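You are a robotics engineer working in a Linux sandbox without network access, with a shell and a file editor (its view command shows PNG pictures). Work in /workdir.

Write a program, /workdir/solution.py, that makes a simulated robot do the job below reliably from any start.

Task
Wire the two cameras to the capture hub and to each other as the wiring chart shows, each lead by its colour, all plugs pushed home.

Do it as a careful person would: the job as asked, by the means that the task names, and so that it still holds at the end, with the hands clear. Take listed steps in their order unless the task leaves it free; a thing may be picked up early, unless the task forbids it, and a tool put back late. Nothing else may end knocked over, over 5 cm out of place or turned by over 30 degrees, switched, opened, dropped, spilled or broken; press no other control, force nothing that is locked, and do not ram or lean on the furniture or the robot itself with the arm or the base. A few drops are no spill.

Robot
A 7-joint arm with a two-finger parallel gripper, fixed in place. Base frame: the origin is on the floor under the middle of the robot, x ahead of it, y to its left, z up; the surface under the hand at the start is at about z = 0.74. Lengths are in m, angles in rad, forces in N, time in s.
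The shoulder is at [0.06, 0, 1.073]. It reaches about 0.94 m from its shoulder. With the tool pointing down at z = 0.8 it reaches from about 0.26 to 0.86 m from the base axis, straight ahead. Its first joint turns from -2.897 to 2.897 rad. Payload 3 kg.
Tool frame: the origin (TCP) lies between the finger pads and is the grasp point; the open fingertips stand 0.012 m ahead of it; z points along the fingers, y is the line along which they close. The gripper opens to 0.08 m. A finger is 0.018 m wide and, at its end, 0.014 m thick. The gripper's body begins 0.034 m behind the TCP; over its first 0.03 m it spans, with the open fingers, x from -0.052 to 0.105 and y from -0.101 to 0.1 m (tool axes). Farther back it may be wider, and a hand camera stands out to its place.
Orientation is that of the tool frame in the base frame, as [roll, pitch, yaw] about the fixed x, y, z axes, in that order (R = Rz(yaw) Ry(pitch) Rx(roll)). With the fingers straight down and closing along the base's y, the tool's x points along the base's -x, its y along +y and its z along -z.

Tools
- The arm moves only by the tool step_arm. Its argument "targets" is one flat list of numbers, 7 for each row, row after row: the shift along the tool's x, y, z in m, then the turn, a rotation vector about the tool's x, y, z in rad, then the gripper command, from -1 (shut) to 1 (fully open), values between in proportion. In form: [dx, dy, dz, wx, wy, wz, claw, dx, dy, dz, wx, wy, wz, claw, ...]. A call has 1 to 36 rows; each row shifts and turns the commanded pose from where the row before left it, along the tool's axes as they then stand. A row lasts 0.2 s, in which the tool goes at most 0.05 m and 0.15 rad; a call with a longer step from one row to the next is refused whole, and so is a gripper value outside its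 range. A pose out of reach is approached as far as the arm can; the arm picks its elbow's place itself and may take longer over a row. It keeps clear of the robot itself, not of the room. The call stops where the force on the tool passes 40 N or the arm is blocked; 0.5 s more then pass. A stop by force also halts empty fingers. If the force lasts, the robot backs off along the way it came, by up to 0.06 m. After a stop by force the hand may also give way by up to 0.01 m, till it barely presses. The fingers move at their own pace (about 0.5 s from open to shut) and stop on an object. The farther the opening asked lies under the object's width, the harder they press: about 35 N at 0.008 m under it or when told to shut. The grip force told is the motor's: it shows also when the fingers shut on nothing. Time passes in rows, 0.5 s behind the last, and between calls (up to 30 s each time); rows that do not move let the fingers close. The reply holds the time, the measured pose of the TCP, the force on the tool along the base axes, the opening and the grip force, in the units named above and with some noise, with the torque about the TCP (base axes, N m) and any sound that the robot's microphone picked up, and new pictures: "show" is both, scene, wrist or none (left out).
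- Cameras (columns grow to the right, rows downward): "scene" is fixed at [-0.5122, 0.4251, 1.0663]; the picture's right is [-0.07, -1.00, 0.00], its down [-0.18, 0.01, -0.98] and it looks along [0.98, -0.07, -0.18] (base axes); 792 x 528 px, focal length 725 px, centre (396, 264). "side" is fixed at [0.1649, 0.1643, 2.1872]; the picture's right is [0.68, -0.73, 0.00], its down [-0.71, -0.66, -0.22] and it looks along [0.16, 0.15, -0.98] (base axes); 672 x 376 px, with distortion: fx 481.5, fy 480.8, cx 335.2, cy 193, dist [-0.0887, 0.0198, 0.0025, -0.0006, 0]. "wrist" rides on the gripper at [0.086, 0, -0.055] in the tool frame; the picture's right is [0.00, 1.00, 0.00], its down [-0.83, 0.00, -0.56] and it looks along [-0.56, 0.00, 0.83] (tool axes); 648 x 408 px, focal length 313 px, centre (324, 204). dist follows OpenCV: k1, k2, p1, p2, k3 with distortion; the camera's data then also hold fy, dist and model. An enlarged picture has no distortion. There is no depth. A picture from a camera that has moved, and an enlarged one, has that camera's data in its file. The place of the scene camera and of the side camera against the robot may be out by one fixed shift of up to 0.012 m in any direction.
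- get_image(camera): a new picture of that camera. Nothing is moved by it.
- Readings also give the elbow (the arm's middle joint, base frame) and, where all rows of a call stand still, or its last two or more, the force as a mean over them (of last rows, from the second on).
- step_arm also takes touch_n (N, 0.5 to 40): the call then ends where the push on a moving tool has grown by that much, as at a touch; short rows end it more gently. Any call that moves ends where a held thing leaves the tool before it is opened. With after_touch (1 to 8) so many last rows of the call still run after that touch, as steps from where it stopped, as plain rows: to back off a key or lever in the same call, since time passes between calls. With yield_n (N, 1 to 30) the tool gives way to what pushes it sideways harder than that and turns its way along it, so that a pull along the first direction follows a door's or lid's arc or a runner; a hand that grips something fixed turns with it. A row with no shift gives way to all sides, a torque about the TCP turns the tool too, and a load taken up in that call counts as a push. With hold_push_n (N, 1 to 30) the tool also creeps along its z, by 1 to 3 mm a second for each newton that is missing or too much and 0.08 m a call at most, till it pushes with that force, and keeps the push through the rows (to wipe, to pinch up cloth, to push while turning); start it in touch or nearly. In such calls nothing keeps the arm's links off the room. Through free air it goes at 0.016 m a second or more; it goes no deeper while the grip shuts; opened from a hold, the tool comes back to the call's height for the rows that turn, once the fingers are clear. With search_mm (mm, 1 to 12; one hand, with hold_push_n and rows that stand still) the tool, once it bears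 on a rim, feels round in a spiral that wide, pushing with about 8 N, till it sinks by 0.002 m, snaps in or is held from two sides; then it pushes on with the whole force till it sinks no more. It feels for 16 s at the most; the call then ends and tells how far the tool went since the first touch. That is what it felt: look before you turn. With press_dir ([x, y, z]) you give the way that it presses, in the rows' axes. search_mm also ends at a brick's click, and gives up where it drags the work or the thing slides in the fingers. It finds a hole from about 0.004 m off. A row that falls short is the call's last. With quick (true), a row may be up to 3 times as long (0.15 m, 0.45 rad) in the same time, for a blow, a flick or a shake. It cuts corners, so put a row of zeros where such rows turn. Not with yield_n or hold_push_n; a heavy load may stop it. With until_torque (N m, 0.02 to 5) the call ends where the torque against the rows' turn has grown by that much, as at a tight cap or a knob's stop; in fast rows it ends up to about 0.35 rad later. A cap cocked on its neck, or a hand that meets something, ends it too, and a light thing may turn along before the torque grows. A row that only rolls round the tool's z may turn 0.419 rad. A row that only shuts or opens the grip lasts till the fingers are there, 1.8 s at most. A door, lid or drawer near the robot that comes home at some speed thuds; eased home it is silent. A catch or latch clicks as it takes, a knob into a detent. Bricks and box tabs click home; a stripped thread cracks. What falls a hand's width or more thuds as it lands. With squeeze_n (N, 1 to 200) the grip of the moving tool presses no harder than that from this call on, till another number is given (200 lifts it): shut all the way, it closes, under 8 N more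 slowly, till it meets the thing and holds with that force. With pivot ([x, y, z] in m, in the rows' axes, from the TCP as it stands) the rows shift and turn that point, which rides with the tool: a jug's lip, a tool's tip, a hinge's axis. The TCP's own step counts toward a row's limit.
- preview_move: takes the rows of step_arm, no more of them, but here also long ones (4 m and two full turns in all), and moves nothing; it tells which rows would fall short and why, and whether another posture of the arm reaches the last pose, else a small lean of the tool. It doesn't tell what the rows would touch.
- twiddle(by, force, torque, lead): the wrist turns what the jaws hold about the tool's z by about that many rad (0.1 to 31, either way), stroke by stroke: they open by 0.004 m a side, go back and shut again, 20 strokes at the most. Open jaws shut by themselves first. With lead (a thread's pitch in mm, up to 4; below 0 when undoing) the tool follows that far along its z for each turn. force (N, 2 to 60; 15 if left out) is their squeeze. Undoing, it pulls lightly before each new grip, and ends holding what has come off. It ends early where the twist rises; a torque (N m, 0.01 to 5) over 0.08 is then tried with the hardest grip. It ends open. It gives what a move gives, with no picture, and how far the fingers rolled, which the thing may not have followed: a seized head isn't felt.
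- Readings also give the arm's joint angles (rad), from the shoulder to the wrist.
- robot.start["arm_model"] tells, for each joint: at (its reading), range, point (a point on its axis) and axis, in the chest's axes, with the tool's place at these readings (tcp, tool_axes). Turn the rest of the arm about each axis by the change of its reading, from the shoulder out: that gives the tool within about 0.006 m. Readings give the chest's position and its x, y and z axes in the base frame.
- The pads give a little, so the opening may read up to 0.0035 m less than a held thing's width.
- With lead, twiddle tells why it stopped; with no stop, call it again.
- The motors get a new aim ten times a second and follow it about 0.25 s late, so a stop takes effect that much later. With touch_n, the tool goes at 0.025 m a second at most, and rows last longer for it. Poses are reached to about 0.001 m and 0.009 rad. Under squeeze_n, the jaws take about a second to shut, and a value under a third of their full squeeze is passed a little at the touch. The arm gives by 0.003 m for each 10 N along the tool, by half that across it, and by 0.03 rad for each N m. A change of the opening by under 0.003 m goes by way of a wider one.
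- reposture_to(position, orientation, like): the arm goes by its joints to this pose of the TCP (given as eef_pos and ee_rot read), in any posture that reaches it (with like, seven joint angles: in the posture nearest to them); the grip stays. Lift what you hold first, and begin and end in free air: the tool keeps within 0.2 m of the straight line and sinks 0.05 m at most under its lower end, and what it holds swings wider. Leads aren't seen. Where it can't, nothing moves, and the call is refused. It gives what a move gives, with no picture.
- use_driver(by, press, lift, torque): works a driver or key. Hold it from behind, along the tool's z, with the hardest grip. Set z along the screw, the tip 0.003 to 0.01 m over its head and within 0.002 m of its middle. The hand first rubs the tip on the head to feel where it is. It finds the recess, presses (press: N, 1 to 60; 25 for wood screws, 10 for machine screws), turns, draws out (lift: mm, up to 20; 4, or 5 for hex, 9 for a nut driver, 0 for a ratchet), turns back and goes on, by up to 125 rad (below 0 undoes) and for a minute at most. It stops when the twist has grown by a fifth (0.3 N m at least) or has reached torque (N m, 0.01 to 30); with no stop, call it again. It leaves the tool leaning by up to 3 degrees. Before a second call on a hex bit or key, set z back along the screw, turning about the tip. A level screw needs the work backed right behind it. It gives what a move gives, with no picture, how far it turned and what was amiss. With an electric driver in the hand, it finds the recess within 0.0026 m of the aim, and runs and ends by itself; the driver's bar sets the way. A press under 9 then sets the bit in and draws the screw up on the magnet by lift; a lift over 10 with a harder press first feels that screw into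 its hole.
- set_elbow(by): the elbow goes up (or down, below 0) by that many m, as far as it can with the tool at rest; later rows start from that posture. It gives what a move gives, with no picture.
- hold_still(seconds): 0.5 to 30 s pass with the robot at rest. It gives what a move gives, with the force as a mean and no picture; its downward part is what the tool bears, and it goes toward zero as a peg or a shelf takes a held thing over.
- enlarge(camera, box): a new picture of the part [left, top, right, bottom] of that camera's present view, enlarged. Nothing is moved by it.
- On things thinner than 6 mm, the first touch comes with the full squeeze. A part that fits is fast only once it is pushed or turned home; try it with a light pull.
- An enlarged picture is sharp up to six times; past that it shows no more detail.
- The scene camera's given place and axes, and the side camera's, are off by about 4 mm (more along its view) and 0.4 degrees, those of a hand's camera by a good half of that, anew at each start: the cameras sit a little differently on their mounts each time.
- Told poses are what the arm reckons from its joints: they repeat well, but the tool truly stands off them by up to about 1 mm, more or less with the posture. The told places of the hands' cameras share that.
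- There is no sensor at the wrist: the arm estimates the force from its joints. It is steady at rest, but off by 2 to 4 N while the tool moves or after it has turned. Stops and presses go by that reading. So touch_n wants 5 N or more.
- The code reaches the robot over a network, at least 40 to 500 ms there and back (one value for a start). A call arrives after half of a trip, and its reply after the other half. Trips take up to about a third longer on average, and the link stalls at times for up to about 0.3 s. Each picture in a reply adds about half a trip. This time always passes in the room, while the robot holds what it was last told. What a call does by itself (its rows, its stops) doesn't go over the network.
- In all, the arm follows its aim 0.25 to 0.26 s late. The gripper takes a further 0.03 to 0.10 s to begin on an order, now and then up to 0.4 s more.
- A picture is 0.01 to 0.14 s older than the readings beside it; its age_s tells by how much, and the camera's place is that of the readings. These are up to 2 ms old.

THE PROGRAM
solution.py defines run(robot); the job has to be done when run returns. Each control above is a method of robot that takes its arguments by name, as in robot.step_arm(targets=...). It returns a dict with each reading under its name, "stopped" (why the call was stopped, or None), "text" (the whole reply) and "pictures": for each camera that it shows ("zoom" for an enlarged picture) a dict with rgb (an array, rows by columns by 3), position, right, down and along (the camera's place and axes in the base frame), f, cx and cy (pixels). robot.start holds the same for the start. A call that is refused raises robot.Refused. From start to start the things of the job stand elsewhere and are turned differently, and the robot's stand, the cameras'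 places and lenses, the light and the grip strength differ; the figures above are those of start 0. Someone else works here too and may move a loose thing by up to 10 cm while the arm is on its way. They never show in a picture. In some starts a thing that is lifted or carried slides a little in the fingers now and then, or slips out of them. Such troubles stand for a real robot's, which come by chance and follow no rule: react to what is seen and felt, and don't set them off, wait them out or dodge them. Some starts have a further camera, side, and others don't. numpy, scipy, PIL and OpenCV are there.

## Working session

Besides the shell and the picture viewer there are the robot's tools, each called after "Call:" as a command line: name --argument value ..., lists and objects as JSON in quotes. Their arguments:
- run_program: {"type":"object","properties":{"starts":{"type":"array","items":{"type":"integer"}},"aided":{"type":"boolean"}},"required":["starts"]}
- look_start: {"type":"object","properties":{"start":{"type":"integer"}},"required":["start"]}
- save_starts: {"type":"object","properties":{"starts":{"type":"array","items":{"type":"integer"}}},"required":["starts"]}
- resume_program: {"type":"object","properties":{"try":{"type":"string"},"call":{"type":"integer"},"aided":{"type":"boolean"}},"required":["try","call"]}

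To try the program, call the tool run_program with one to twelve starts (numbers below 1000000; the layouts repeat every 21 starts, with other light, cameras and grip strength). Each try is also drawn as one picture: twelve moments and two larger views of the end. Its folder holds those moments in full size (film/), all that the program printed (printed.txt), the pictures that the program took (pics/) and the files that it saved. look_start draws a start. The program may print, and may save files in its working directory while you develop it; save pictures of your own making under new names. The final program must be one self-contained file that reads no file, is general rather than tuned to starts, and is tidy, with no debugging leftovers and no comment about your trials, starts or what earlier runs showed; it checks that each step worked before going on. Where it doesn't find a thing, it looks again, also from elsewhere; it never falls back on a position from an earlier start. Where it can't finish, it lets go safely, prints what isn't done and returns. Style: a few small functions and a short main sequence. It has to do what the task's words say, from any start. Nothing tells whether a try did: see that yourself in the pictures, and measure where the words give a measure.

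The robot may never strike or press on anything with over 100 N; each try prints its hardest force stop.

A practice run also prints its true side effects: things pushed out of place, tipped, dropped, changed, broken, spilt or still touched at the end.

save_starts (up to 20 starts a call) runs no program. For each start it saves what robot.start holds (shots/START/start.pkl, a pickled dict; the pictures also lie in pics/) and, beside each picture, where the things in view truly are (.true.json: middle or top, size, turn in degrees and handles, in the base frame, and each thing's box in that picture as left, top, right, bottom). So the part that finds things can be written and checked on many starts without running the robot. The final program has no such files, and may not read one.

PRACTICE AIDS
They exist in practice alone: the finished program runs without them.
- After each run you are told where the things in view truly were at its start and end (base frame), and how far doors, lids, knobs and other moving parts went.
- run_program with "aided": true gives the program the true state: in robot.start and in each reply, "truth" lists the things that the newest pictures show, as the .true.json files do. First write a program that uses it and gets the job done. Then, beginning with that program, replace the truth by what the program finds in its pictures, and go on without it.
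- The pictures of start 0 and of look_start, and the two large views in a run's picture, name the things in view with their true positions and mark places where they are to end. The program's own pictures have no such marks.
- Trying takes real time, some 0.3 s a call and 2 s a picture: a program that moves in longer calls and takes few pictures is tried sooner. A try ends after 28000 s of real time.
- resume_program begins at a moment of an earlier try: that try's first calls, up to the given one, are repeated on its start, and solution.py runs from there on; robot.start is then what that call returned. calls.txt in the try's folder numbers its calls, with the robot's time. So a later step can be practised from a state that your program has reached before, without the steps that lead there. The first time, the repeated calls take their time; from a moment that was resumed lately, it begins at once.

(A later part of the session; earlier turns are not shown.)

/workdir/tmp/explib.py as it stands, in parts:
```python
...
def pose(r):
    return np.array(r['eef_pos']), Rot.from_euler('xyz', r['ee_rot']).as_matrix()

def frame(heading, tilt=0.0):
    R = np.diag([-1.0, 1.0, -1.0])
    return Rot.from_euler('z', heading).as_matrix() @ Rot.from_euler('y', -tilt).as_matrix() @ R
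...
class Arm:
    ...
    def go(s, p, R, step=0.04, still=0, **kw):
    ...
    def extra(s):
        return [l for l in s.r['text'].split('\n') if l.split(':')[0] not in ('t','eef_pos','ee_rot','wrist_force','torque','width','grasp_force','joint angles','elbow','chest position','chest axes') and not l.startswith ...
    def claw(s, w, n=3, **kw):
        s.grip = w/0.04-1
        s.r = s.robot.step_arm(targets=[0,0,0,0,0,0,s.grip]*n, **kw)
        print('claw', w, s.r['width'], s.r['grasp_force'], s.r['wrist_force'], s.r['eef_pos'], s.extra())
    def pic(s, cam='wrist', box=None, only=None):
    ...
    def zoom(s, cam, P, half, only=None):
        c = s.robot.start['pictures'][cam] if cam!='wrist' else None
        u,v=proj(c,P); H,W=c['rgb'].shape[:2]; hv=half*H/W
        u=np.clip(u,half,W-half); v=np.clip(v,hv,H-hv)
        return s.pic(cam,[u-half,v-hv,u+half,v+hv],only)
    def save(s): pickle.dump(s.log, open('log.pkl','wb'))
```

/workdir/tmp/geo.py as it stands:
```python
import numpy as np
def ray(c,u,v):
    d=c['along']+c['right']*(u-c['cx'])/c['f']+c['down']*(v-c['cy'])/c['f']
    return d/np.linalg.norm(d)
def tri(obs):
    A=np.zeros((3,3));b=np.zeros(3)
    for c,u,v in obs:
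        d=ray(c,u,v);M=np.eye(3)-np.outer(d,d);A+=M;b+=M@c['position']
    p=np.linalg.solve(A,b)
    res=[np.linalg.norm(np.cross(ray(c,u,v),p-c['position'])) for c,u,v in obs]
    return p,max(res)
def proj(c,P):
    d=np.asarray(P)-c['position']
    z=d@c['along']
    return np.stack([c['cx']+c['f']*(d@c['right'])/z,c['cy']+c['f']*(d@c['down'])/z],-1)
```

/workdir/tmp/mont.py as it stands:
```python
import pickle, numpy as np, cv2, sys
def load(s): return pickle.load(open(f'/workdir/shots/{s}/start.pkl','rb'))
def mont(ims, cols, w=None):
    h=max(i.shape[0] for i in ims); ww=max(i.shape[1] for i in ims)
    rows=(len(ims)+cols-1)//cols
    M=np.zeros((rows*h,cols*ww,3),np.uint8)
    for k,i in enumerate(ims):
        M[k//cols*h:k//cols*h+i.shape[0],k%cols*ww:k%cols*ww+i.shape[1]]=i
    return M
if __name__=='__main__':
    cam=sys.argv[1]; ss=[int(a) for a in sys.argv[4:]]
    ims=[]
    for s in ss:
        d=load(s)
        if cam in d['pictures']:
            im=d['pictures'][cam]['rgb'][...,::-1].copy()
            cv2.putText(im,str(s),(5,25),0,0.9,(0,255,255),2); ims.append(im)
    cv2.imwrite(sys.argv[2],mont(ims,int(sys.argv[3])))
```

View /workdir/tmp/a.png

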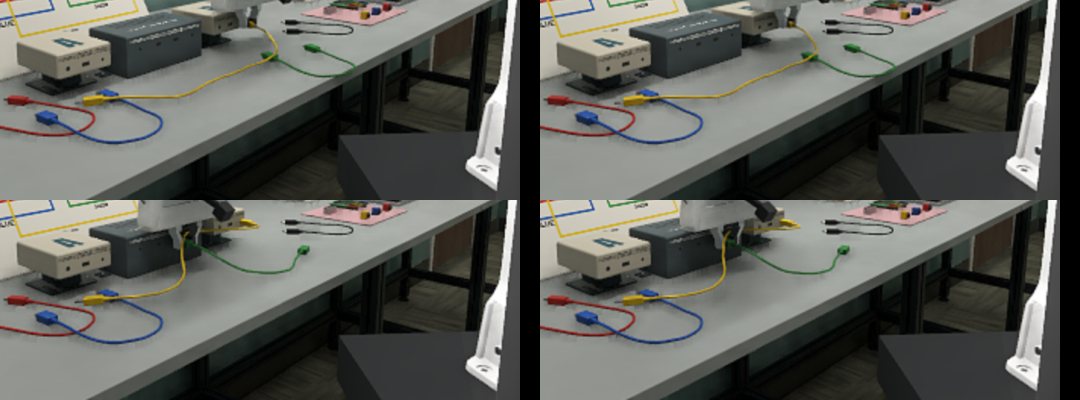

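```bash
cd /workdir
python3 - <<'E'
import sys; sys.path.insert(0,'/workdir/tmp')
from mont import *
from geo import *
L=[q for p,q in pickle.load(open('runs/003_start0/log.pkl','rb'))]
h=np.radians(44.7);f=np.array([np.cos(h),np.sin(h),0]);l=np.array([-np.sin(h),np.cos(h),0]);o=np.array([.476,.448,0])
def ortho(c,z,fr,lr,s):
    F,Lq=np.meshgrid(np.arange(fr[1],fr[0],-s),np.arange(lr[1],lr[0],-s),indexing='ij')
    P=o+F[...,None]*f+Lq[...,None]*l+[0,0,z]
    uv=proj(c,P).astype(np.float32)
    im=cv2.remap(c['rgb'][...,::-1],uv[...,0],uv[...,1],cv2.INTER_CUBIC)
    for a in np.arange(-0.5,0.5,0.05):
        y=int(round((fr[1]-a)/s)); x=int(round((lr[1]-a)/s))
        cv2.line(im,(0,y),(12,y),(0,0,255)); cv2.putText(im,'%d'%round(a*1000),(12,y+4),0,.4,(0,0,255))
        cv2.line(im,(x,0),(x,12),(0,0,255)); cv2.putText(im,'%d'%round(a*1000),(x-10,24),0,.4,(0,0,255))
    return im
a=ortho(L[0],0.812,(-0.03,0.17),(-0.3,0.3),0.0005)
b=ortho(L[0],0.74,(-0.25,0.15),(-0.6,0.6),0.001)
cv2.imwrite('tmp/a.png',np.vstack([a[:,:1200],b[:,:1200]]))
E
```

```text
(no output)
```

View /workdir/tmp/a.png

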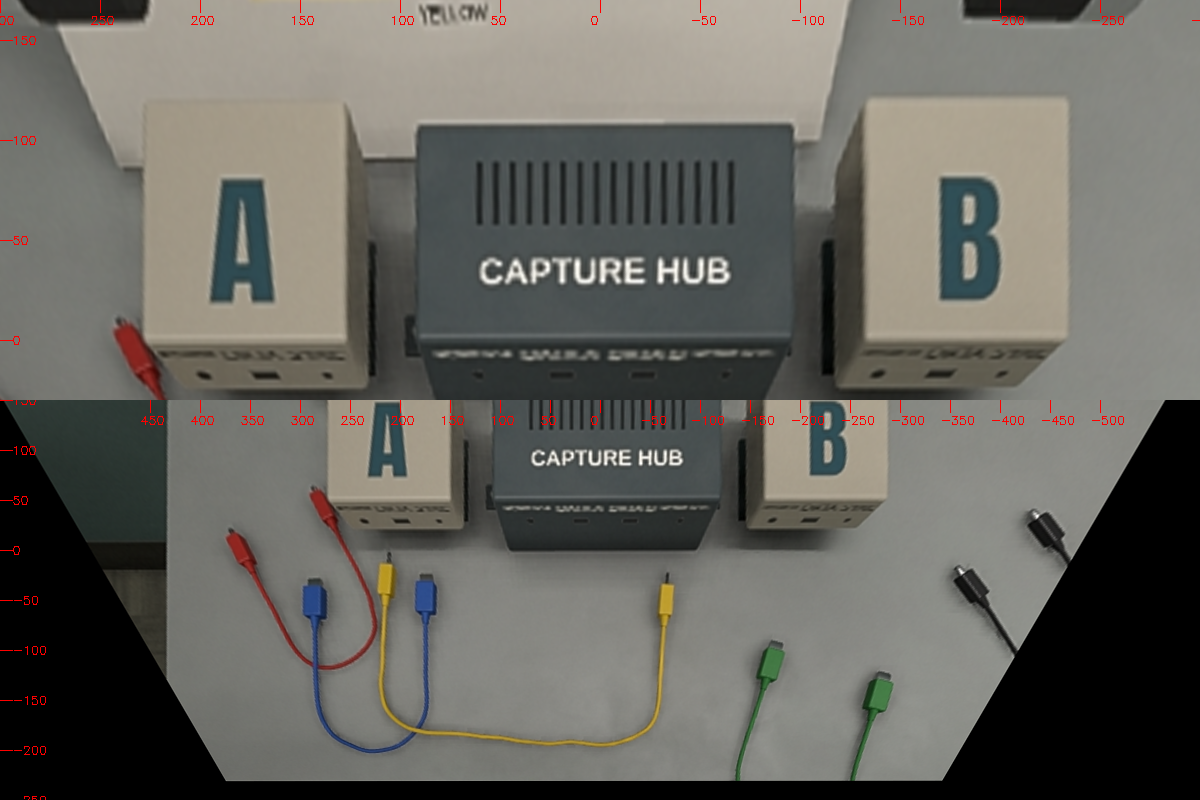

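```bash
cd /workdir; cat > tmp/rig0.py <<'E'
import sys; sys.path.insert(0,'/workdir/tmp')
from mont import *
from geo import *
import json,glob
def fl(h): return np.array([np.cos(h), np.sin(h), 0]), np.array([-np.sin(h), np.cos(h), 0])
def ortho(c,img,o,h,z,fr,lr,s):
    f,l=fl(h)
    F,Lq=np.meshgrid(np.arange(fr[0],fr[1],s),np.arange(lr[0],lr[1],s),indexing='ij')
    P=o+F[...,None]*f+Lq[...,None]*l; P[...,2]=z
    uv=proj(c,P).astype(np.float32)
    return cv2.remap(img,uv[...,0],uv[...,1],cv2.INTER_LINEAR,borderMode=cv2.BORDER_REPLICATE)
def template(s):
    F,L=np.meshgrid(np.arange(0,0.12,s)+s/2,np.arange(-0.23,0.23,s)+s/2,indexing='ij'); A=np.abs(L)
    cam=A>0.13; hub=(A<0.093)&(F<0.106)
    T=np.where(cam,1.0,0.2); T[cam&(np.abs(A-0.18)<0.014)&(np.abs(F-0.05)<0.03)]=0.3
    T[hub&(A<0.063)&(np.abs(F-0.035)<0.007)]=0.7
    return T.astype(np.float32),(cam|hub).astype(np.float32)
def find(c):
    g=np.log(c['rgb'].astype(np.float32).mean(2)+10)
    best=(-1,np.array([0.48,0.48,0]),np.radians(45))
    for s,rng,hs in ((0.004,0.3,np.radians(np.arange(-30,31,3))),(0.002,0.02,np.radians(np.arange(-3,3.1,0.5)))):
        T,M=template(s); _,o,h0=best; best=(-1,)
        for h in h0+hs:
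            im=ortho(c,g,o,h,0.812,(-rng+s/2,0.12+rng),(-0.23-rng+s/2,0.23+rng),s)
            R=np.nan_to_num(cv2.matchTemplate(im,T,cv2.TM_CCOEFF_NORMED,mask=M),posinf=0,neginf=0); R[R>1]=0
            i,j=np.unravel_index(R.argmax(),R.shape); f,l=fl(h)
            if R[i,j]>best[0]: best=(R[i,j],o+f*(i*s-rng)+l*(j*s-rng),h)
    return best
if __name__=='__main__':
  out={}
  for s in range(21):
    d=load(s); res=[]
    for ss in (s,s+21):
        if ss>=40: continue
        for k in ('scene','side','wrist'):
            r=find(load(ss)['pictures'][k]); res.append(r+(k,))
    res.sort(key=lambda r:-r[0]); sc,o,h,k=res[0]; f,l=fl(h); out[s]=(o,h)
    th={}
    for fn in glob.glob(f'/workdir/shots/{s}/pics/*.true.json'):
        for t in json.load(open(fn))['things']:
            if 'plug' in t['name']: th[(t['name'][:3],tuple(t['centre']))]=t
    print(s,k,'%.2f'%sc,np.round(o[:2],3),'%.1f'%np.degrees(h),' '.join('%s(%d,%d,%d)'%(k[0],(np.array(k[1])-o)@f*1000,(np.array(k[1])-o)@l*1000,t['yaw']+90-np.degrees(h)) for k,t in sorted(th.items())))
  pickle.dump(out,open('/workdir/tmp/rigs.pkl','wb'))
E
python3 tmp/rig0.py
```

```text
0 side 0.94 [0.483 0.457] 45.0 bla(-47,-364,37) bla(7,-438,37) blu(-63,283,1) blu(-58,172,-1) gre(-125,-166,-16) gre(-155,-271,-16) red(-10,356,27) red(31,274,27) yel(-39,211,-5) yel(-59,-64,-4)
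1 side 0.94 [0.473 0.6  ] 45.0 bla(-70,-357,-12) bla(-113,-452,-18) blu(-121,262,-12) blu(-143,154,-12) gre(-60,-206,26) gre(-14,-306,26) red(-118,405,-12) red(-138,315,-12) yel(-77,10,11) yel(-22,-259,12)
2 side 0.94 [0.45  0.549] 45.0 bla(10,-290,28) bla(54,-371,28) blu(-32,247,3) blu(-27,137,3) gre(-154,-84,8) gre(-140,-193,8) red(-175,431,-6) red(-186,340,-6) yel(-102,148,11) yel(-50,-122,11)
3 side 0.94 [0.545 0.596] 45.5 bla(-169,-358,36) bla(-114,-431,36) blu(-37,297,4) blu(-28,187,4) gre(-22,-177,3) gre(-15,-287,3) red(-202,397,34) red(-150,321,34) yel(-80,140,-5) yel(-105,-134,-5)
4 side 0.96 [0.452 0.556] 45.0 bla(60,-330,-27) bla(19,-412,-27) blu(-38,302,-10) blu(-58,194,-10) gre(-104,-182,-6) gre(-115,-292,-6) red(-171,359,6) red(-161,267,6) yel(-136,147,5) yel(-113,-128,5)
5 side 0.94 [0.477 0.587] 45.0 bla(-3,-353,-26) bla(-44,-435,-26) blu(-31,315,4) blu(-23,205,5) gre(-153,-197,22) gre(-111,-299,23) red(-152,342,10) red(-136,252,10) yel(-88,140,-5) yel(-111,-133,-5)
6 side 0.95 [0.548 0.46 ] 45.0 bla(21,-309,-33) bla(-28,-387,-33) blu(-167,212,-6) blu(-178,103,-6) gre(-61,-143,-20) gre(-99,-247,-20) red(-5,350,12) red(13,260,12) yel(-89,135,-10) yel(-137,-135,-10)
7 side 0.95 [0.406 0.52 ] 45.0 bla(63,-350,-20) bla(31,-436,-20) blu(-207,192,19) blu(-171,88,19) gre(-76,-214,11) gre(-55,-321,11) red(-7,412,27) red(33,330,27) yel(-52,127,4) yel(-34,-147,4)
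8 side 0.94 [0.554 0.522] 44.5 bla(-29,-375,-17) bla(-56,-462,-17) blu(-117,274,-1) blu(-120,165,-1) gre(-90,-94,24) gre(-44,-194,24) red(21,346,15) red(45,257,15) yel(-114,129,-1) yel(-121,-146,-2)
9 side 0.95 [0.439 0.561] 45.0 bla(-24,-378,37) bla(32,-451,37) blu(-78,275,33) blu(-18,182,33) gre(-165,-194,27) gre(-114,-292,27) red(-146,317,7) red(-136,225,7) yel(-68,138,4) yel(-47,-136,4)
10 side 0.95 [0.445 0.628] 45.0 bla(9,-306,17) bla(36,-393,17) blu(-58,179,-10) blu(-79,71,-12) gre(-121,-123,2) gre(-116,-233,2) red(-220,322,32) red(-171,244,32) yel(-47,137,1) yel(-45,-139,1)
11 side 0.94 [0.58  0.487] 45.0 bla(21,-284,-7) bla(10,-375,-7) blu(-127,189,15) blu(-99,83,16) gre(-122,-182,21) gre(-83,-286,21) red(69,350,-21) red(37,263,-21) yel(-57,218,3) yel(-43,-57,3)
12 side 0.95 [0.582 0.562] 45.0 bla(-64,-374,-18) bla(-93,-462,-18) blu(-58,276,15) blu(-31,169,15) gre(-193,-75,16) gre(-162,-181,16) red(-206,395,34) red(-155,319,34) yel(-105,224,3) yel(-92,-51,3)
13 side 0.95 [0.513 0.479] 45.0 bla(-60,-370,8) bla(-46,-461,8) blu(-126,176,1) blu(-123,66,1) gre(-74,-176,5) gre(-64,-285,6) red(0,393,35) red(52,316,35) yel(-12,146,-6) yel(-42,-128,-6)
14 side 0.96 [0.443 0.559] 45.0 bla(2,-377,-36) bla(-50,-451,-36) blu(-172,171,3) blu(-184,53,-2) gre(-66,-154,-14) gre(-93,-260,-14) red(-8,355,24) red(28,270,24) yel(-80,118,-14) yel(-149,-149,-14)
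15 side 0.95 [0.514 0.48 ] 45.0 bla(-102,-342,2) bla(-98,-435,3) blu(-76,229,-14) blu(-102,122,-14) gre(-150,-170,-5) gre(-159,-280,-5) red(-118,424,-14) red(-140,335,-14) yel(-79,32,5) yel(-53,-241,5)
16 side 0.93 [0.48 0.59] 45.0 bla(45,-382,-15) bla(22,-472,-15) blu(-109,304,14) blu(-82,197,14) gre(-102,-202,32) gre(-44,-295,32) red(-140,342,-3) red(-145,250,-2) yel(-102,138,15) yel(-28,-127,15)
17 side 0.94 [0.551 0.517] 45.0 bla(-188,-334,31) bla(-141,-412,31) blu(7,325,-23) blu(-35,224,-23) gre(-15,-258,19) gre(20,-362,19) red(-144,337,14) red(-122,247,14) yel(-151,133,12) yel(-92,-135,12)
18 side 0.94 [0.433 0.487] 45.0 bla(-167,-331,9) bla(-154,-422,9) blu(22,357,-16) blu(-8,252,-16) gre(-70,-221,35) gre(-8,-311,35) red(-167,398,-18) red(-196,310,-18) yel(-131,127,13) yel(-71,-141,13)
19 side 0.89 [0.484 0.45 ] 45.0 bla(-1,-306,-20) bla(-32,-391,-20) blu(-24,332,-25) blu(-72,233,-26) gre(-141,-54,10) gre(-122,-163,10) red(-181,356,-2) red(-183,262,-1) yel(-58,115,-29) yel(-201,-121,-29)
20 side 0.92 [0.431 0.481] 45.0 bla(-36,-389,-1) bla(-38,-481,-1) blu(-100,152,-2) blu(-102,41,-2) gre(-5,-173,-11) gre(-26,-281,-11) red(-132,330,4) red(-126,239,4) yel(-4,248,-8) yel(-43,-23,-8)
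```

```bash
cd /workdir
cat > tmp/main.py <<'E'
import cv2
def ortho(c,img,o,h,z,fr,lr,s):
    f,l=fl(h)
    F,Lq=np.meshgrid(np.arange(fr[0],fr[1],s),np.arange(lr[0],lr[1],s),indexing='ij')
    P=o+F[...,None]*f+Lq[...,None]*l; P[...,2]=z
    uv=proj(c,P).astype(np.float32)
    return cv2.remap(img,uv[...,0],uv[...,1],cv2.INTER_LINEAR,borderMode=cv2.BORDER_REPLICATE)
def template(s):
    F,L=np.meshgrid(np.arange(0,0.12,s)+s/2,np.arange(-0.23,0.23,s)+s/2,indexing='ij'); A=np.abs(L)
    cam=A>0.13; hub=(A<0.093)&(F<0.106)
    T=np.where(cam,1.0,0.2); T[cam&(np.abs(A-0.18)<0.014)&(np.abs(F-0.05)<0.03)]=0.3
    T[hub&(A<0.063)&(np.abs(F-0.035)<0.007)]=0.7
    return T.astype(np.float32),(cam|hub).astype(np.float32)
def find(c):
    g=np.log(c['rgb'].astype(np.float32).mean(2)+10)
    best=(-1,np.array([0.48,0.48,0]),np.radians(45))
    for s,rng,hs in ((0.004,0.3,np.radians(np.arange(-30,31,3))),(0.002,0.02,np.radians(np.arange(-3,3.1,0.5)))):
        T,M=template(s); _,o,h0=best; best=(-1,)
        for h in h0+hs:
            im=ortho(c,g,o,h,0.812,(-rng+s/2,0.12+rng),(-0.23-rng+s/2,0.23+rng),s)
            R=np.nan_to_num(cv2.matchTemplate(im,T,cv2.TM_CCOEFF_NORMED,mask=M),posinf=0,neginf=0); R[R>1]=0
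            i,j=np.unravel_index(R.argmax(),R.shape); f,l=fl(h)
            if R[i,j]>best[0]: best=(R[i,j],o+f*(i*s-rng)+l*(j*s-rng),h)
    return best
CAM=np.array([0.086,0,-0.055])
def run(robot):
    import io, contextlib
    a = Arm(robot); out={}
    def shot(name,box=None):
        r = robot.enlarge(camera='wrist', box=box) if box else robot.get_image(camera='wrist')
        p = list(r['pictures'].values())[0]
        out[name]=dict(p,pose=pose(a.r),width=a.r['width'],truth=r.get('truth'),joints=a.r['joint angles'])
        return p
    def at(campos,R): a.go(campos-R@CAM,R,step=0.05,still=1)
    with contextlib.redirect_stdout(io.StringIO()):
        h=np.radians(45); f,l=fl(h)
        a.go(0.58*f+1.15*Z,frame(h),step=0.05,still=1)
        sc,o,h=find(shot('first')); f,l=fl(h); out['rig']=(sc,o,h)
        a.grip=0.03/0.04-1
        for k,y in enumerate((0.25,-0.02,-0.29)):
            at(o-0.25*f+y*l+1.08*Z,frame(h,-0.05)); shot(f'over{k}')
        for k,y in enumerate((-0.18,0,0.18)):
            at(o-0.125*f+y*l+0.91*Z,frame(h,0.0)); shot(f'port{k}',[162,102,486,306])
        at(o-0.26*f+0.0*l+0.87*Z,frame(h,0.0)); shot('pads',[216,272,432,408])
    print(np.round(o,3),sc,np.degrees(h))
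    pickle.dump(out,open('data.pkl','wb'))
E
cat tmp/explib.py tmp/main.py > solution.py
```

```text
(no output)
```

Call:
run_program --starts '[1,2,3,4,5,7]' --aided true

```text
start 1: the program ran to its end; ended at 17 s after 16 calls; force stops 0; side effects: none; picture: runs/007_start1/film.png
truly, at the start (base frame, m): red lead middle [0.049, 0.715, 0.743]; red plug middle [0.102, 0.803, 0.746], turned -57.0 degrees; red plug middle [0.152, 0.725, 0.746], turned -57.0 degrees; blue lead middle [0.152, 0.601, 0.743]; blue plug middle [0.201, 0.7, 0.746], turned -57.0 degrees; blue plug middle [0.262, 0.608, 0.746], turned -57.0 degrees; yellow lead middle [0.462, 0.381, 0.743]; yellow plug middle [0.411, 0.553, 0.746], turned -34.0 degrees; yellow plug middle [0.641, 0.401, 0.746], turned -33.0 degrees; green lead middle [0.595, 0.303, 0.744]; green plug middle [0.576, 0.411, 0.746], turned -19.0 degrees; green plug middle [0.679, 0.373, 0.746], turned -19.0 degrees; black lead middle [0.614, 0.206, 0.744]; black plug middle [0.676, 0.298, 0.746], turned -57.0 degrees; black plug middle [0.713, 0.2, 0.746], turned -63.0 degrees
truly, at the end (base frame, m): red lead middle [0.049, 0.715, 0.743]; red plug middle [0.102, 0.803, 0.746], turned -57.0 degrees; red plug middle [0.152, 0.725, 0.746], turned -57.0 degrees; blue lead middle [0.152, 0.601, 0.743]; blue plug middle [0.201, 0.7, 0.746], turned -57.0 degrees; blue plug middle [0.262, 0.608, 0.746], turned -57.0 degrees; yellow lead middle [0.462, 0.381, 0.743]; yellow plug middle [0.411, 0.553, 0.746], turned -34.0 degrees; yellow plug middle [0.641, 0.401, 0.746], turned -33.0 degrees; green lead middle [0.595, 0.303, 0.744]; green plug middle [0.576, 0.411, 0.746], turned -19.0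 degrees; green plug middle [0.679, 0.373, 0.746], turned -19.0 degrees; black lead middle [0.614, 0.206, 0.744]; black plug middle [0.676, 0.298, 0.746], turned -57.0 degrees; black plug middle [0.713, 0.2, 0.746], turned -63.0 degrees; wiring chart middle [0.715, 0.7, 0.873], turned -40.0 degrees
[0.477 0.596 0.   ] 0.8896444 45.0

start 2: the program ran to its end; ended at 25 s after 16 calls; force stops 0; side effects: none; picture: runs/007_start2/film.png
truly, at the start (base frame, m): red lead middle [-0.023, 0.637, 0.741]; red plug middle [0.021, 0.73, 0.746], turned -51.0 degrees; red plug middle [0.078, 0.658, 0.746], turned -51.0 degrees; blue lead middle [0.229, 0.593, 0.743]; blue plug middle [0.252, 0.701, 0.746], turned -42.0 degrees; blue plug middle [0.334, 0.627, 0.746], turned -42.0 degrees; yellow lead middle [0.323, 0.409, 0.743]; yellow plug middle [0.273, 0.582, 0.746], turned -34.0 degrees; yellow plug middle [0.501, 0.427, 0.746], turned -34.0 degrees; green lead middle [0.387, 0.272, 0.743]; green plug middle [0.401, 0.38, 0.746], turned -37.0 degrees; green plug middle [0.488, 0.313, 0.746], turned -37.0 degrees; black lead middle [0.68, 0.25, 0.743]; black plug middle [0.663, 0.351, 0.746], turned -17.0 degrees; black plug middle [0.751, 0.325, 0.746], turned -17.0 degrees
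truly, at the end (base frame, m): red lead middle [-0.023, 0.637, 0.741]; red plug middle [0.021, 0.73, 0.746], turned -51.0 degrees; red plug middle [0.078, 0.658, 0.746], turned -51.0 degrees; blue lead middle [0.229, 0.593, 0.743]; blue plug middle [0.252, 0.701, 0.746], turned -42.0 degrees; blue plug middle [0.334, 0.627, 0.746], turned -42.0 degrees; yellow lead middle [0.323, 0.409, 0.743]; yellow plug middle [0.273, 0.582, 0.746], turned -34.0 degrees; yellow plug middle [0.501, 0.427, 0.746], turned -34.0 degrees; green lead middle [0.387, 0.272, 0.743]; green plug middle [0.401, 0.38, 0.746], turned -37.0 degrees; green plug middle [0.488, 0.313, 0.746], turned -37.0 degrees; black lead middle [0.68, 0.25, 0.743]; black plug middle [0.663, 0.351, 0.746], turned -17.0 degrees; black plug middle [0.751, 0.325, 0.746], turned -17.0 degrees; wiring chart middle [0.635, 0.693, 0.873], turned -47.0 degrees
[0.44  0.556 0.   ] 0.91819274 45.0

start 3: the program ran to its end; ended at 18 s after 16 calls; force stops 0; side effects: none; picture: runs/007_start3/film.png
truly, at the start (base frame, m): red lead middle [0.148, 0.631, 0.742]; red plug middle [0.12, 0.73, 0.746], turned -10.0 degrees; red plug middle [0.21, 0.714, 0.746], turned -10.0 degrees; blue lead middle [0.287, 0.67, 0.743]; blue plug middle [0.307, 0.778, 0.746], turned -40.0 degrees; blue plug middle [0.391, 0.707, 0.746], turned -40.0 degrees; yellow lead middle [0.39, 0.457, 0.743]; yellow plug middle [0.389, 0.637, 0.746], turned -50.0 degrees; yellow plug middle [0.567, 0.426, 0.746], turned -50.0 degrees; green lead middle [0.635, 0.348, 0.743]; green plug middle [0.656, 0.455, 0.746], turned -41.0 degrees; green plug middle [0.739, 0.383, 0.746], turned -41.0 degrees; black lead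 middle [0.715, 0.127, 0.743]; black plug middle [0.682, 0.224, 0.746], turned -8.0 degrees; black plug middle [0.773, 0.212, 0.746], turned -8.0 degrees
truly, at the end (base frame, m): red lead middle [0.148, 0.631, 0.742]; red plug middle [0.12, 0.73, 0.746], turned -10.0 degrees; red plug middle [0.21, 0.714, 0.746], turned -10.0 degrees; blue lead middle [0.287, 0.67, 0.743]; blue plug middle [0.307, 0.778, 0.746], turned -40.0 degrees; blue plug middle [0.391, 0.707, 0.746], turned -40.0 degrees; yellow lead middle [0.39, 0.457, 0.743]; yellow plug middle [0.389, 0.637, 0.746], turned -50.0 degrees; yellow plug middle [0.567, 0.426, 0.746], turned -50.0 degrees; green lead middle [0.635, 0.348, 0.743]; green plug middle [0.656, 0.455, 0.746], turned -41.0 degrees; green plug middle [0.739, 0.383, 0.746], turned -41.0 degrees; black lead middle [0.715, 0.127, 0.743]; black plug middle [0.682, 0.224, 0.746], turned -8.0 degrees; black plug middle [0.773, 0.212, 0.746], turned -8.0 degrees; wiring chart middle [0.757, 0.731, 0.873], turned -47.0 degrees
[0.551 0.59  0.   ] 0.8892468 44.5

start 4: the program ran to its end; ended at 24 s after 16 calls; force stops 0; side effects: none; picture: runs/007_start4/film.png
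truly, at the start (base frame, m): red lead middle [0.054, 0.588, 0.742]; red plug middle [0.076, 0.689, 0.746], turned -39.0 degrees; red plug middle [0.148, 0.631, 0.746], turned -39.0 degrees; blue lead middle [0.163, 0.643, 0.743]; blue plug middle [0.21, 0.743, 0.746], turned -55.0 degrees; blue plug middle [0.273, 0.653, 0.746], turned -55.0 degrees; yellow lead middle [0.282, 0.386, 0.742]; yellow plug middle [0.251, 0.564, 0.746], turned -40.0 degrees; yellow plug middle [0.462, 0.385, 0.746], turned -40.0 degrees; green lead middle [0.468, 0.251, 0.743]; green plug middle [0.507, 0.354, 0.746], turned -51.0 degrees; green plug middle [0.577, 0.268, 0.746], turned -51.0 degrees; black lead middle [0.655, 0.293, 0.743]; black plug middle [0.728, 0.365, 0.746], turned -72.0 degrees; black plug middle [0.757, 0.278, 0.746], turned -72.0 degrees
truly, at the end (base frame, m): red lead middle [0.054, 0.588, 0.742]; red plug middle [0.076, 0.689, 0.746], turned -39.0 degrees; red plug middle [0.148, 0.631, 0.746], turned -39.0 degrees; blue lead middle [0.163, 0.643, 0.743]; blue plug middle [0.21, 0.743, 0.746], turned -55.0 degrees; blue plug middle [0.273, 0.653, 0.746], turned -55.0 degrees; yellow lead middle [0.282, 0.386, 0.742]; yellow plug middle [0.251, 0.564, 0.746], turned -40.0 degrees; yellow plug middle [0.462, 0.385, 0.746], turned -40.0 degrees; green lead middle [0.468, 0.251, 0.743]; green plug middle [0.507, 0.354, 0.746], turned -51.0 degrees; green plug middle [0.577, 0.268, 0.746], turned -51.0 degrees; black lead middle [0.655, 0.293, 0.743]; black plug middle [0.728, 0.365, 0.746], turned -72.0 degrees; black plug middle [0.757, 0.278, 0.746], turned -72.0 degrees; wiring chart middle [0.661, 0.685, 0.873], turned -53.0 degrees
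[0.44  0.556 0.   ] 0.88320476 45.0

start 5: the program ran to its end; ended at 19 s after 16 calls; force stops 0; side effects: none; picture: runs/007_start5/film.png
truly, at the start (base frame, m): red lead middle [0.111, 0.62, 0.743]; red plug middle [0.127, 0.722, 0.746], turned -35.0 degrees; red plug middle [0.202, 0.669, 0.746], turned -35.0 degrees; blue lead middle [0.212, 0.68, 0.743]; blue plug middle [0.232, 0.788, 0.746], turned -41.0 degrees; blue plug middle [0.315, 0.716, 0.746], turned -40.0 degrees; yellow lead middle [0.316, 0.445, 0.743]; yellow plug middle [0.315, 0.624, 0.746], turned -50.0 degrees; yellow plug middle [0.493, 0.414, 0.746], turned -50.0 degrees; green lead middle [0.522, 0.231, 0.743]; green plug middle [0.508, 0.339, 0.746], turned -23.0 degrees; green plug middle [0.61, 0.297, 0.746], turned -22.0 degrees; black lead middle [0.655, 0.256, 0.743]; black plug middle [0.724, 0.335, 0.746], turned -71.0 degrees; black plug middle [0.754, 0.248, 0.746], turned -71.0 degrees
truly, at the end (base frame, m): red lead middle [0.111, 0.62, 0.743]; red plug middle [0.127, 0.722, 0.746], turned -35.0 degrees; red plug middle [0.202, 0.669, 0.746], turned -35.0 degrees; blue lead middle [0.212, 0.68, 0.743]; blue plug middle [0.232, 0.788, 0.746], turned -41.0 degrees; blue plug middle [0.315, 0.716, 0.746], turned -40.0 degrees; yellow lead middle [0.316, 0.445, 0.743]; yellow plug middle [0.315, 0.624, 0.746], turned -50.0 degrees; yellow plug middle [0.493, 0.414, 0.746], turned -50.0 degrees; green lead middle [0.522, 0.231, 0.743]; green plug middle [0.508, 0.339, 0.746], turned -23.0 degrees; green plug middle [0.61, 0.297, 0.746], turned -22.0 degrees; black lead middle [0.655, 0.256, 0.743]; black plug middle [0.724, 0.335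, 0.746], turned -71.0 degrees; black plug middle [0.754, 0.248, 0.746], turned -71.0 degrees; wiring chart middle [0.66, 0.742, 0.873], turned -47.0 degrees
[0.479 0.592 0.   ] 0.87457824 45.0

start 7: the program ran to its end; ended at 20 s after 16 calls; force stops 0; side effects: none; picture: runs/007_start7/film.png
truly, at the start (base frame, m): red lead middle [0.123, 0.704, 0.743]; red plug middle [0.109, 0.806, 0.746], turned -18.0 degrees; red plug middle [0.196, 0.777, 0.746], turned -18.0 degrees; blue lead middle [0.132, 0.399, 0.738]; blue plug middle [0.123, 0.509, 0.746], turned -26.0 degrees; blue plug middle [0.222, 0.461, 0.746], turned -26.0 degrees; yellow lead middle [0.307, 0.395, 0.743]; yellow plug middle [0.279, 0.573, 0.746], turned -41.0 degrees; yellow plug middle [0.486, 0.391, 0.746], turned -41.0 degrees; green lead middle [0.496, 0.205, 0.743]; green plug middle [0.504, 0.314, 0.746], turned -34.0 degrees; green plug middle [0.595, 0.253, 0.746], turned -34.0 degrees; black lead middle [0.635, 0.235, 0.747]; black plug middle [0.699, 0.317, 0.746], turned -65.0 degrees; black plug middle [0.737, 0.233, 0.746], turned -65.0 degrees
truly, at the end (base frame, m): red lead middle [0.123, 0.704, 0.743]; red plug middle [0.109, 0.806, 0.746], turned -18.0 degrees; red plug middle [0.196, 0.777, 0.746], turned -18.0 degrees; blue lead middle [0.132, 0.399, 0.738]; blue plug middle [0.123, 0.509, 0.746], turned -26.0 degrees; blue plug middle [0.222, 0.461, 0.746], turned -26.0 degrees; yellow lead middle [0.307, 0.395, 0.743]; yellow plug middle [0.279, 0.573, 0.746], turned -41.0 degrees; yellow plug middle [0.486, 0.391, 0.746], turned -41.0 degrees; green lead middle [0.496, 0.205, 0.743]; green plug middle [0.504, 0.314, 0.746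], turned -34.0 degrees; green plug middle [0.595, 0.253, 0.746], turned -34.0 degrees; black lead middle [0.635, 0.235, 0.747]; black plug middle [0.699, 0.317, 0.746], turned -65.0 degrees; black plug middle [0.737, 0.233, 0.746], turned -65.0 degrees; wiring chart middle [0.574, 0.705, 0.873], turned -46.0 degrees
[0.408 0.518 0.   ] 0.87739843 45.0
```

```bash
cd /workdir; ls -ld --time-style=full-iso runs/*; ls -l --time-style=full-iso runs/*/data.pkl
```

```text
drwxr-xr-x 4 agent agent 4096 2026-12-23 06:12:33.408194470 +0000 runs/003_start0
drwxr-xr-x 4 agent agent 4096 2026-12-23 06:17:21.092181550 +0000 runs/004_start0
drwxr-xr-x 4 agent agent 4096 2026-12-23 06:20:04.260174223 +0000 runs/005_start0
drwxr-xr-x 4 agent agent 4096 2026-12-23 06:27:13.040154967 +0000 runs/006_start0
drwxr-xr-x 4 agent agent 4096 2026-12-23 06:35:02.748133873 +0000 runs/007_start1
drwxr-xr-x 4 agent agent 4096 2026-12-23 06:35:03.228133851 +0000 runs/007_start2
drwxr-xr-x 4 agent agent 4096 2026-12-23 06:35:02.292133893 +0000 runs/007_start3
drwxr-xr-x 4 agent agent 4096 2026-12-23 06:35:03.972133818 +0000 runs/007_start4
drwxr-xr-x 4 agent agent 4096 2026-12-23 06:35:18.464133167 +0000 runs/007_start5
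drwxr-xr-x 4 agent agent 4096 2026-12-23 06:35:20.092133094 +0000 runs/007_start7
-rw-r--r-- 1 agent agent 6370619 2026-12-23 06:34:57.700134099 +0000 runs/007_start1/data.pkl
-rw-r--r-- 1 agent agent 6370763 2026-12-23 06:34:58.516134063 +0000 runs/007_start2/data.pkl
-rw-r--r-- 1 agent agent 6370619 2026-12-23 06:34:57.416134112 +0000 runs/007_start3/data.pkl
-rw-r--r-- 1 agent agent 6370619 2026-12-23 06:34:59.084134037 +0000 runs/007_start4/data.pkl
-rw-r--r-- 1 agent agent 6370763 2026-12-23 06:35:13.372133395 +0000 runs/007_start5/data.pkl
-rw-r--r-- 1 agent agent 6370619 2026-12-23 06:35:15.520133299 +0000 runs/007_start7/data.pkl
```

```bash
cd /workdir
python3 - <<'E'
import sys; sys.path.insert(0,'/workdir/tmp')
from mont import *
ims=[]
for s,ks in ((2,['over0','over1','over2','port1','port2','pads']),(7,['over0','over2','port0'])):
    D=pickle.load(open(f'runs/007_start{s}/data.pkl','rb'))
    ims+=[D[k]['rgb'][::-1,::-1,::-1] for k in ks]
cv2.imwrite('tmp/a.png',mont(ims,3))
E
```

```text
(no output)
```

View /workdir/tmp/a.png

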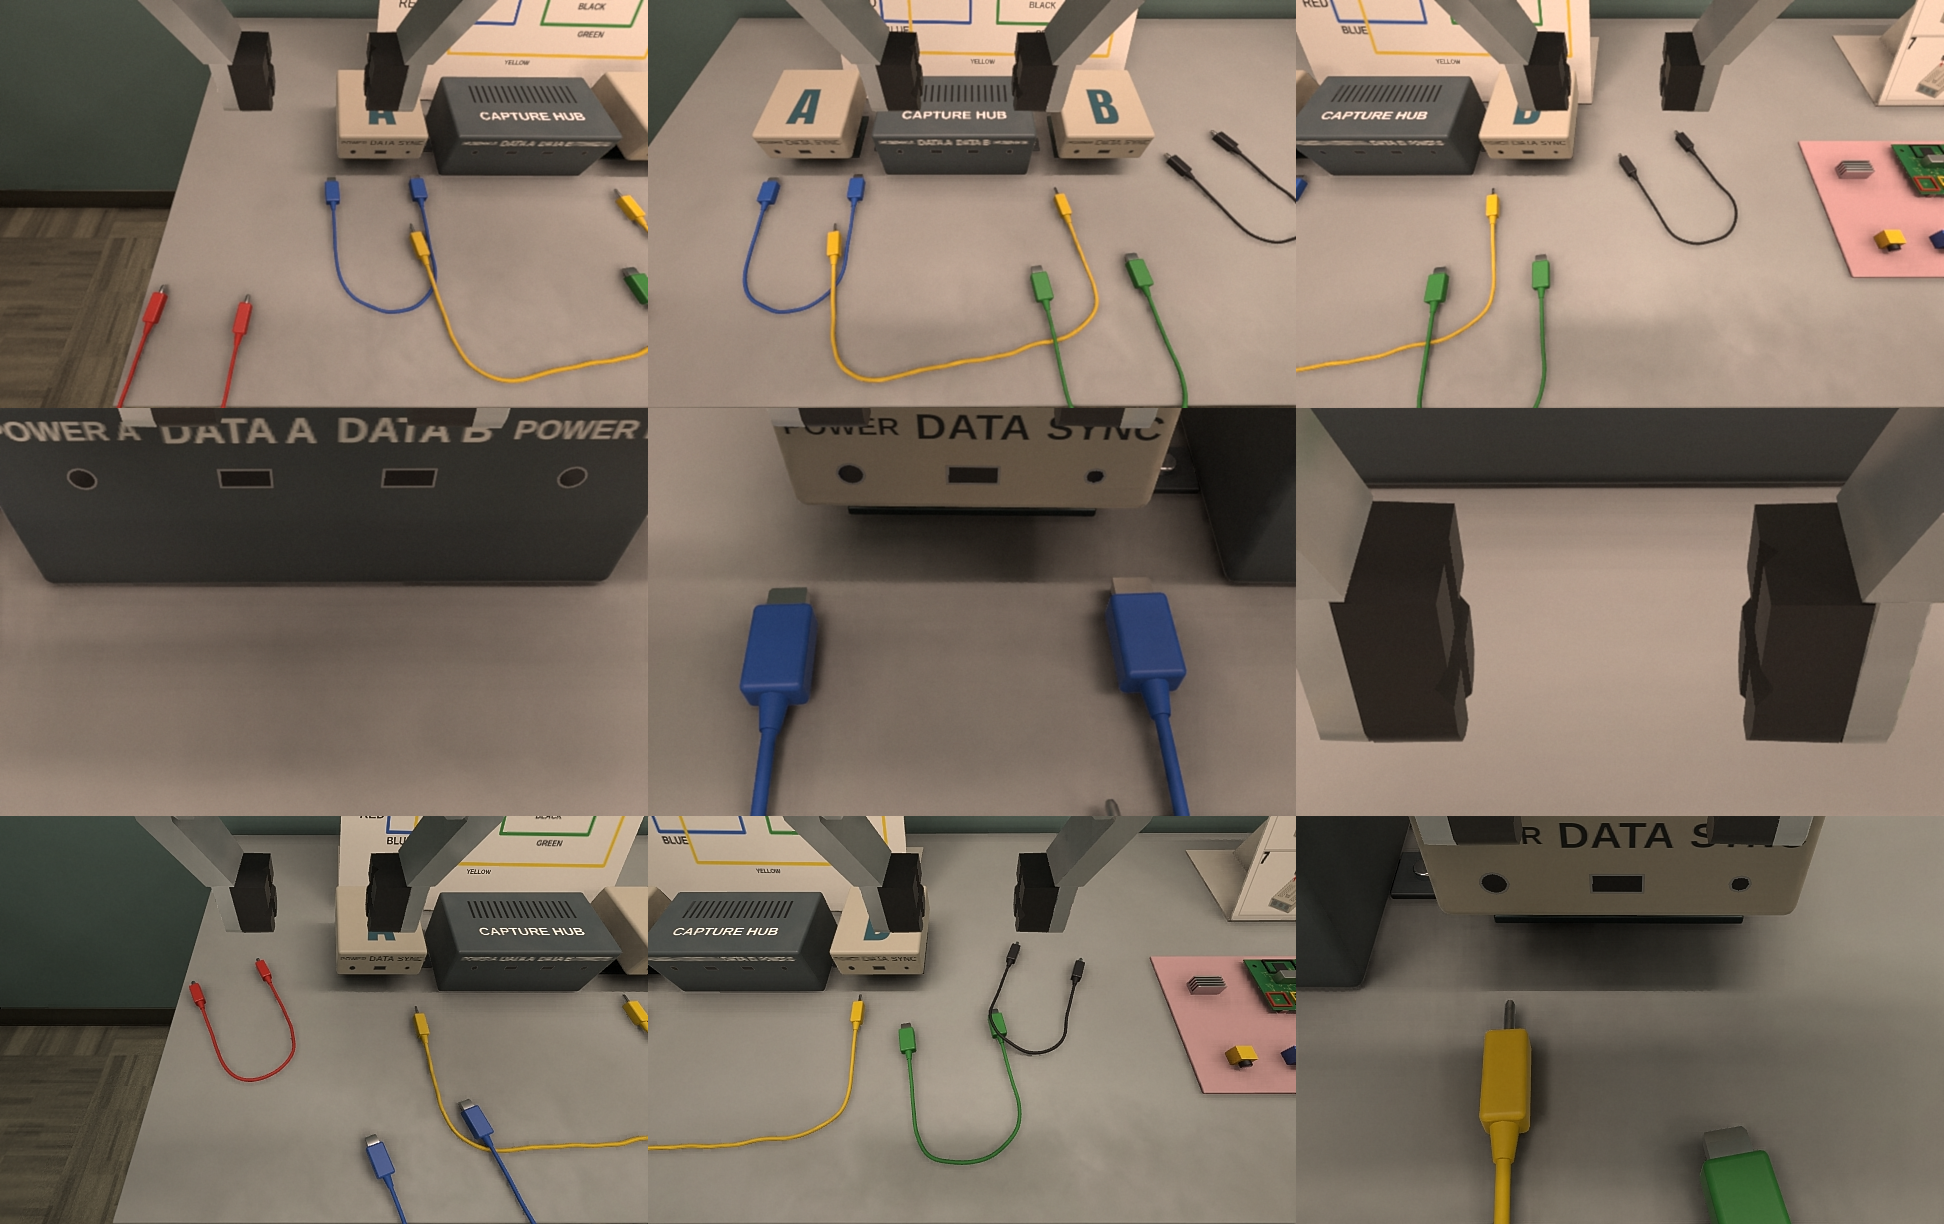

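```bash
cd /workdir; cat > tmp/main.py <<'E'
def run(robot):
    import io, contextlib
    a = Arm(robot)
    name,c,yaw,tip,port=('yellow plug',[0.486,0.37,0.746],-49,.014,[.6238+.0027+.001,.296+.0027-.001,.7886])
    t=np.radians(12)
    h=np.radians(yaw+90); f,l=fl(h); c=np.array(c)-f*(tip-0.01)/2
    g=c-0.004*f+0.0085*Z
    with contextlib.redirect_stdout(io.StringIO()):
        a.claw(0.03,2)
        a.go(g+0.12*Z, frame(h,t))
        a.go(g, frame(h,t), step=0.02, still=1)
        a.claw(0.0,4)
        a.go(g+0.06*Z, frame(h,t), step=0.02)
        h=np.radians(45); f,l=fl(h); port=np.array(port); R=frame(h,t)
        q=port+0.0085*Z-(0.019+tip)*f
        a.go(q-0.03*f+0.01*Z, R, step=0.03); 
    def rep(tag):
        p,Rm=pose(a.r); p=p-q; F=np.array(a.r['wrist_force'])
        print(tag,a.r['t'],np.round([p@f*1e3,p@l*1e3,p[2]*1e3],1),np.round(np.degrees(Rot.from_matrix(R.T@Rm).as_rotvec()),2),np.round([F@f,F@l,F[2]],1),[e[:150] for e in a.extra() if 'mean' not in e and 'force on the tool changed' not in e])
    def go(p,**k):
        with contextlib.redirect_stdout(io.StringIO()): a.go(p,R,**k)
    def rel(d,n=1,**k):
        a.r=robot.step_arm(targets=[float(v) for v in list(R.T@d/n)+[0,0,0,a.grip]]*n,**k)
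    for gap in (12,6,2): go(q-gap*f/1000,step=0.01); rep('gap%d'%gap)
    rel(0*f); rep('zero'); rel(0*f); rep('zero')
    for k in range(3): rel(0.0005*l); rep('l+.5')
    for k in range(3): rel(-0.0005*l); rep('l-.5')
    a.pic(box=[216,272,432,408],only=name)
    rel(0.022*f,8,touch_n=30); rep('push30'); a.pic(box=[216,272,432,408],only=name)
    rel(-0.025*f,8,touch_n=5); rep('pull5')
    go(q-0.006*f,step=0.004); rep('out')
    go(q-0.001*f+0.003*l-0.001*Z,step=0.004); rep('off')
    a.r=robot.step_arm(targets=[0,0,0,0,0,0,-1]*2,hold_push_n=25,search_mm=5,press_dir=[float(v) for v in R.T@f]); rep('search'); a.pic(box=[216,272,432,408],only=name)
    with contextlib.redirect_stdout(io.StringIO()):
        a.claw(0.018); a.go(pose(a.r)[0]+0.06*Z,R)
    a.pic(only=name)
    # cable drag: black
    c=np.array([0.707,0.166,0.746]); h=np.radians(82); f,l=fl(h); R=frame(h)
    g=c-0.05*f+0.007*Z
    with contextlib.redirect_stdout(io.StringIO()):
        a.claw(0.02); a.go(g+0.1*Z,R); a.go(g,R,step=0.02)
    a.claw(0,3)
    go(g+0.03*Z); a.zoom('scene',g,100,only='black plug')
    R=frame(h-0.8); go(g+0.03*Z+np.array([-0.04,-0.03,0]),step=0.02); go(g+np.array([-0.04,-0.03,0]),step=0.02); a.claw(0.02);go(g+0.1*Z+np.array([-0.04,-0.03,0])); a.zoom('scene',g,100,only='black plug')
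    a.save()
E
cat tmp/explib.py tmp/main.py > solution.py
```

```text
(no output)
```

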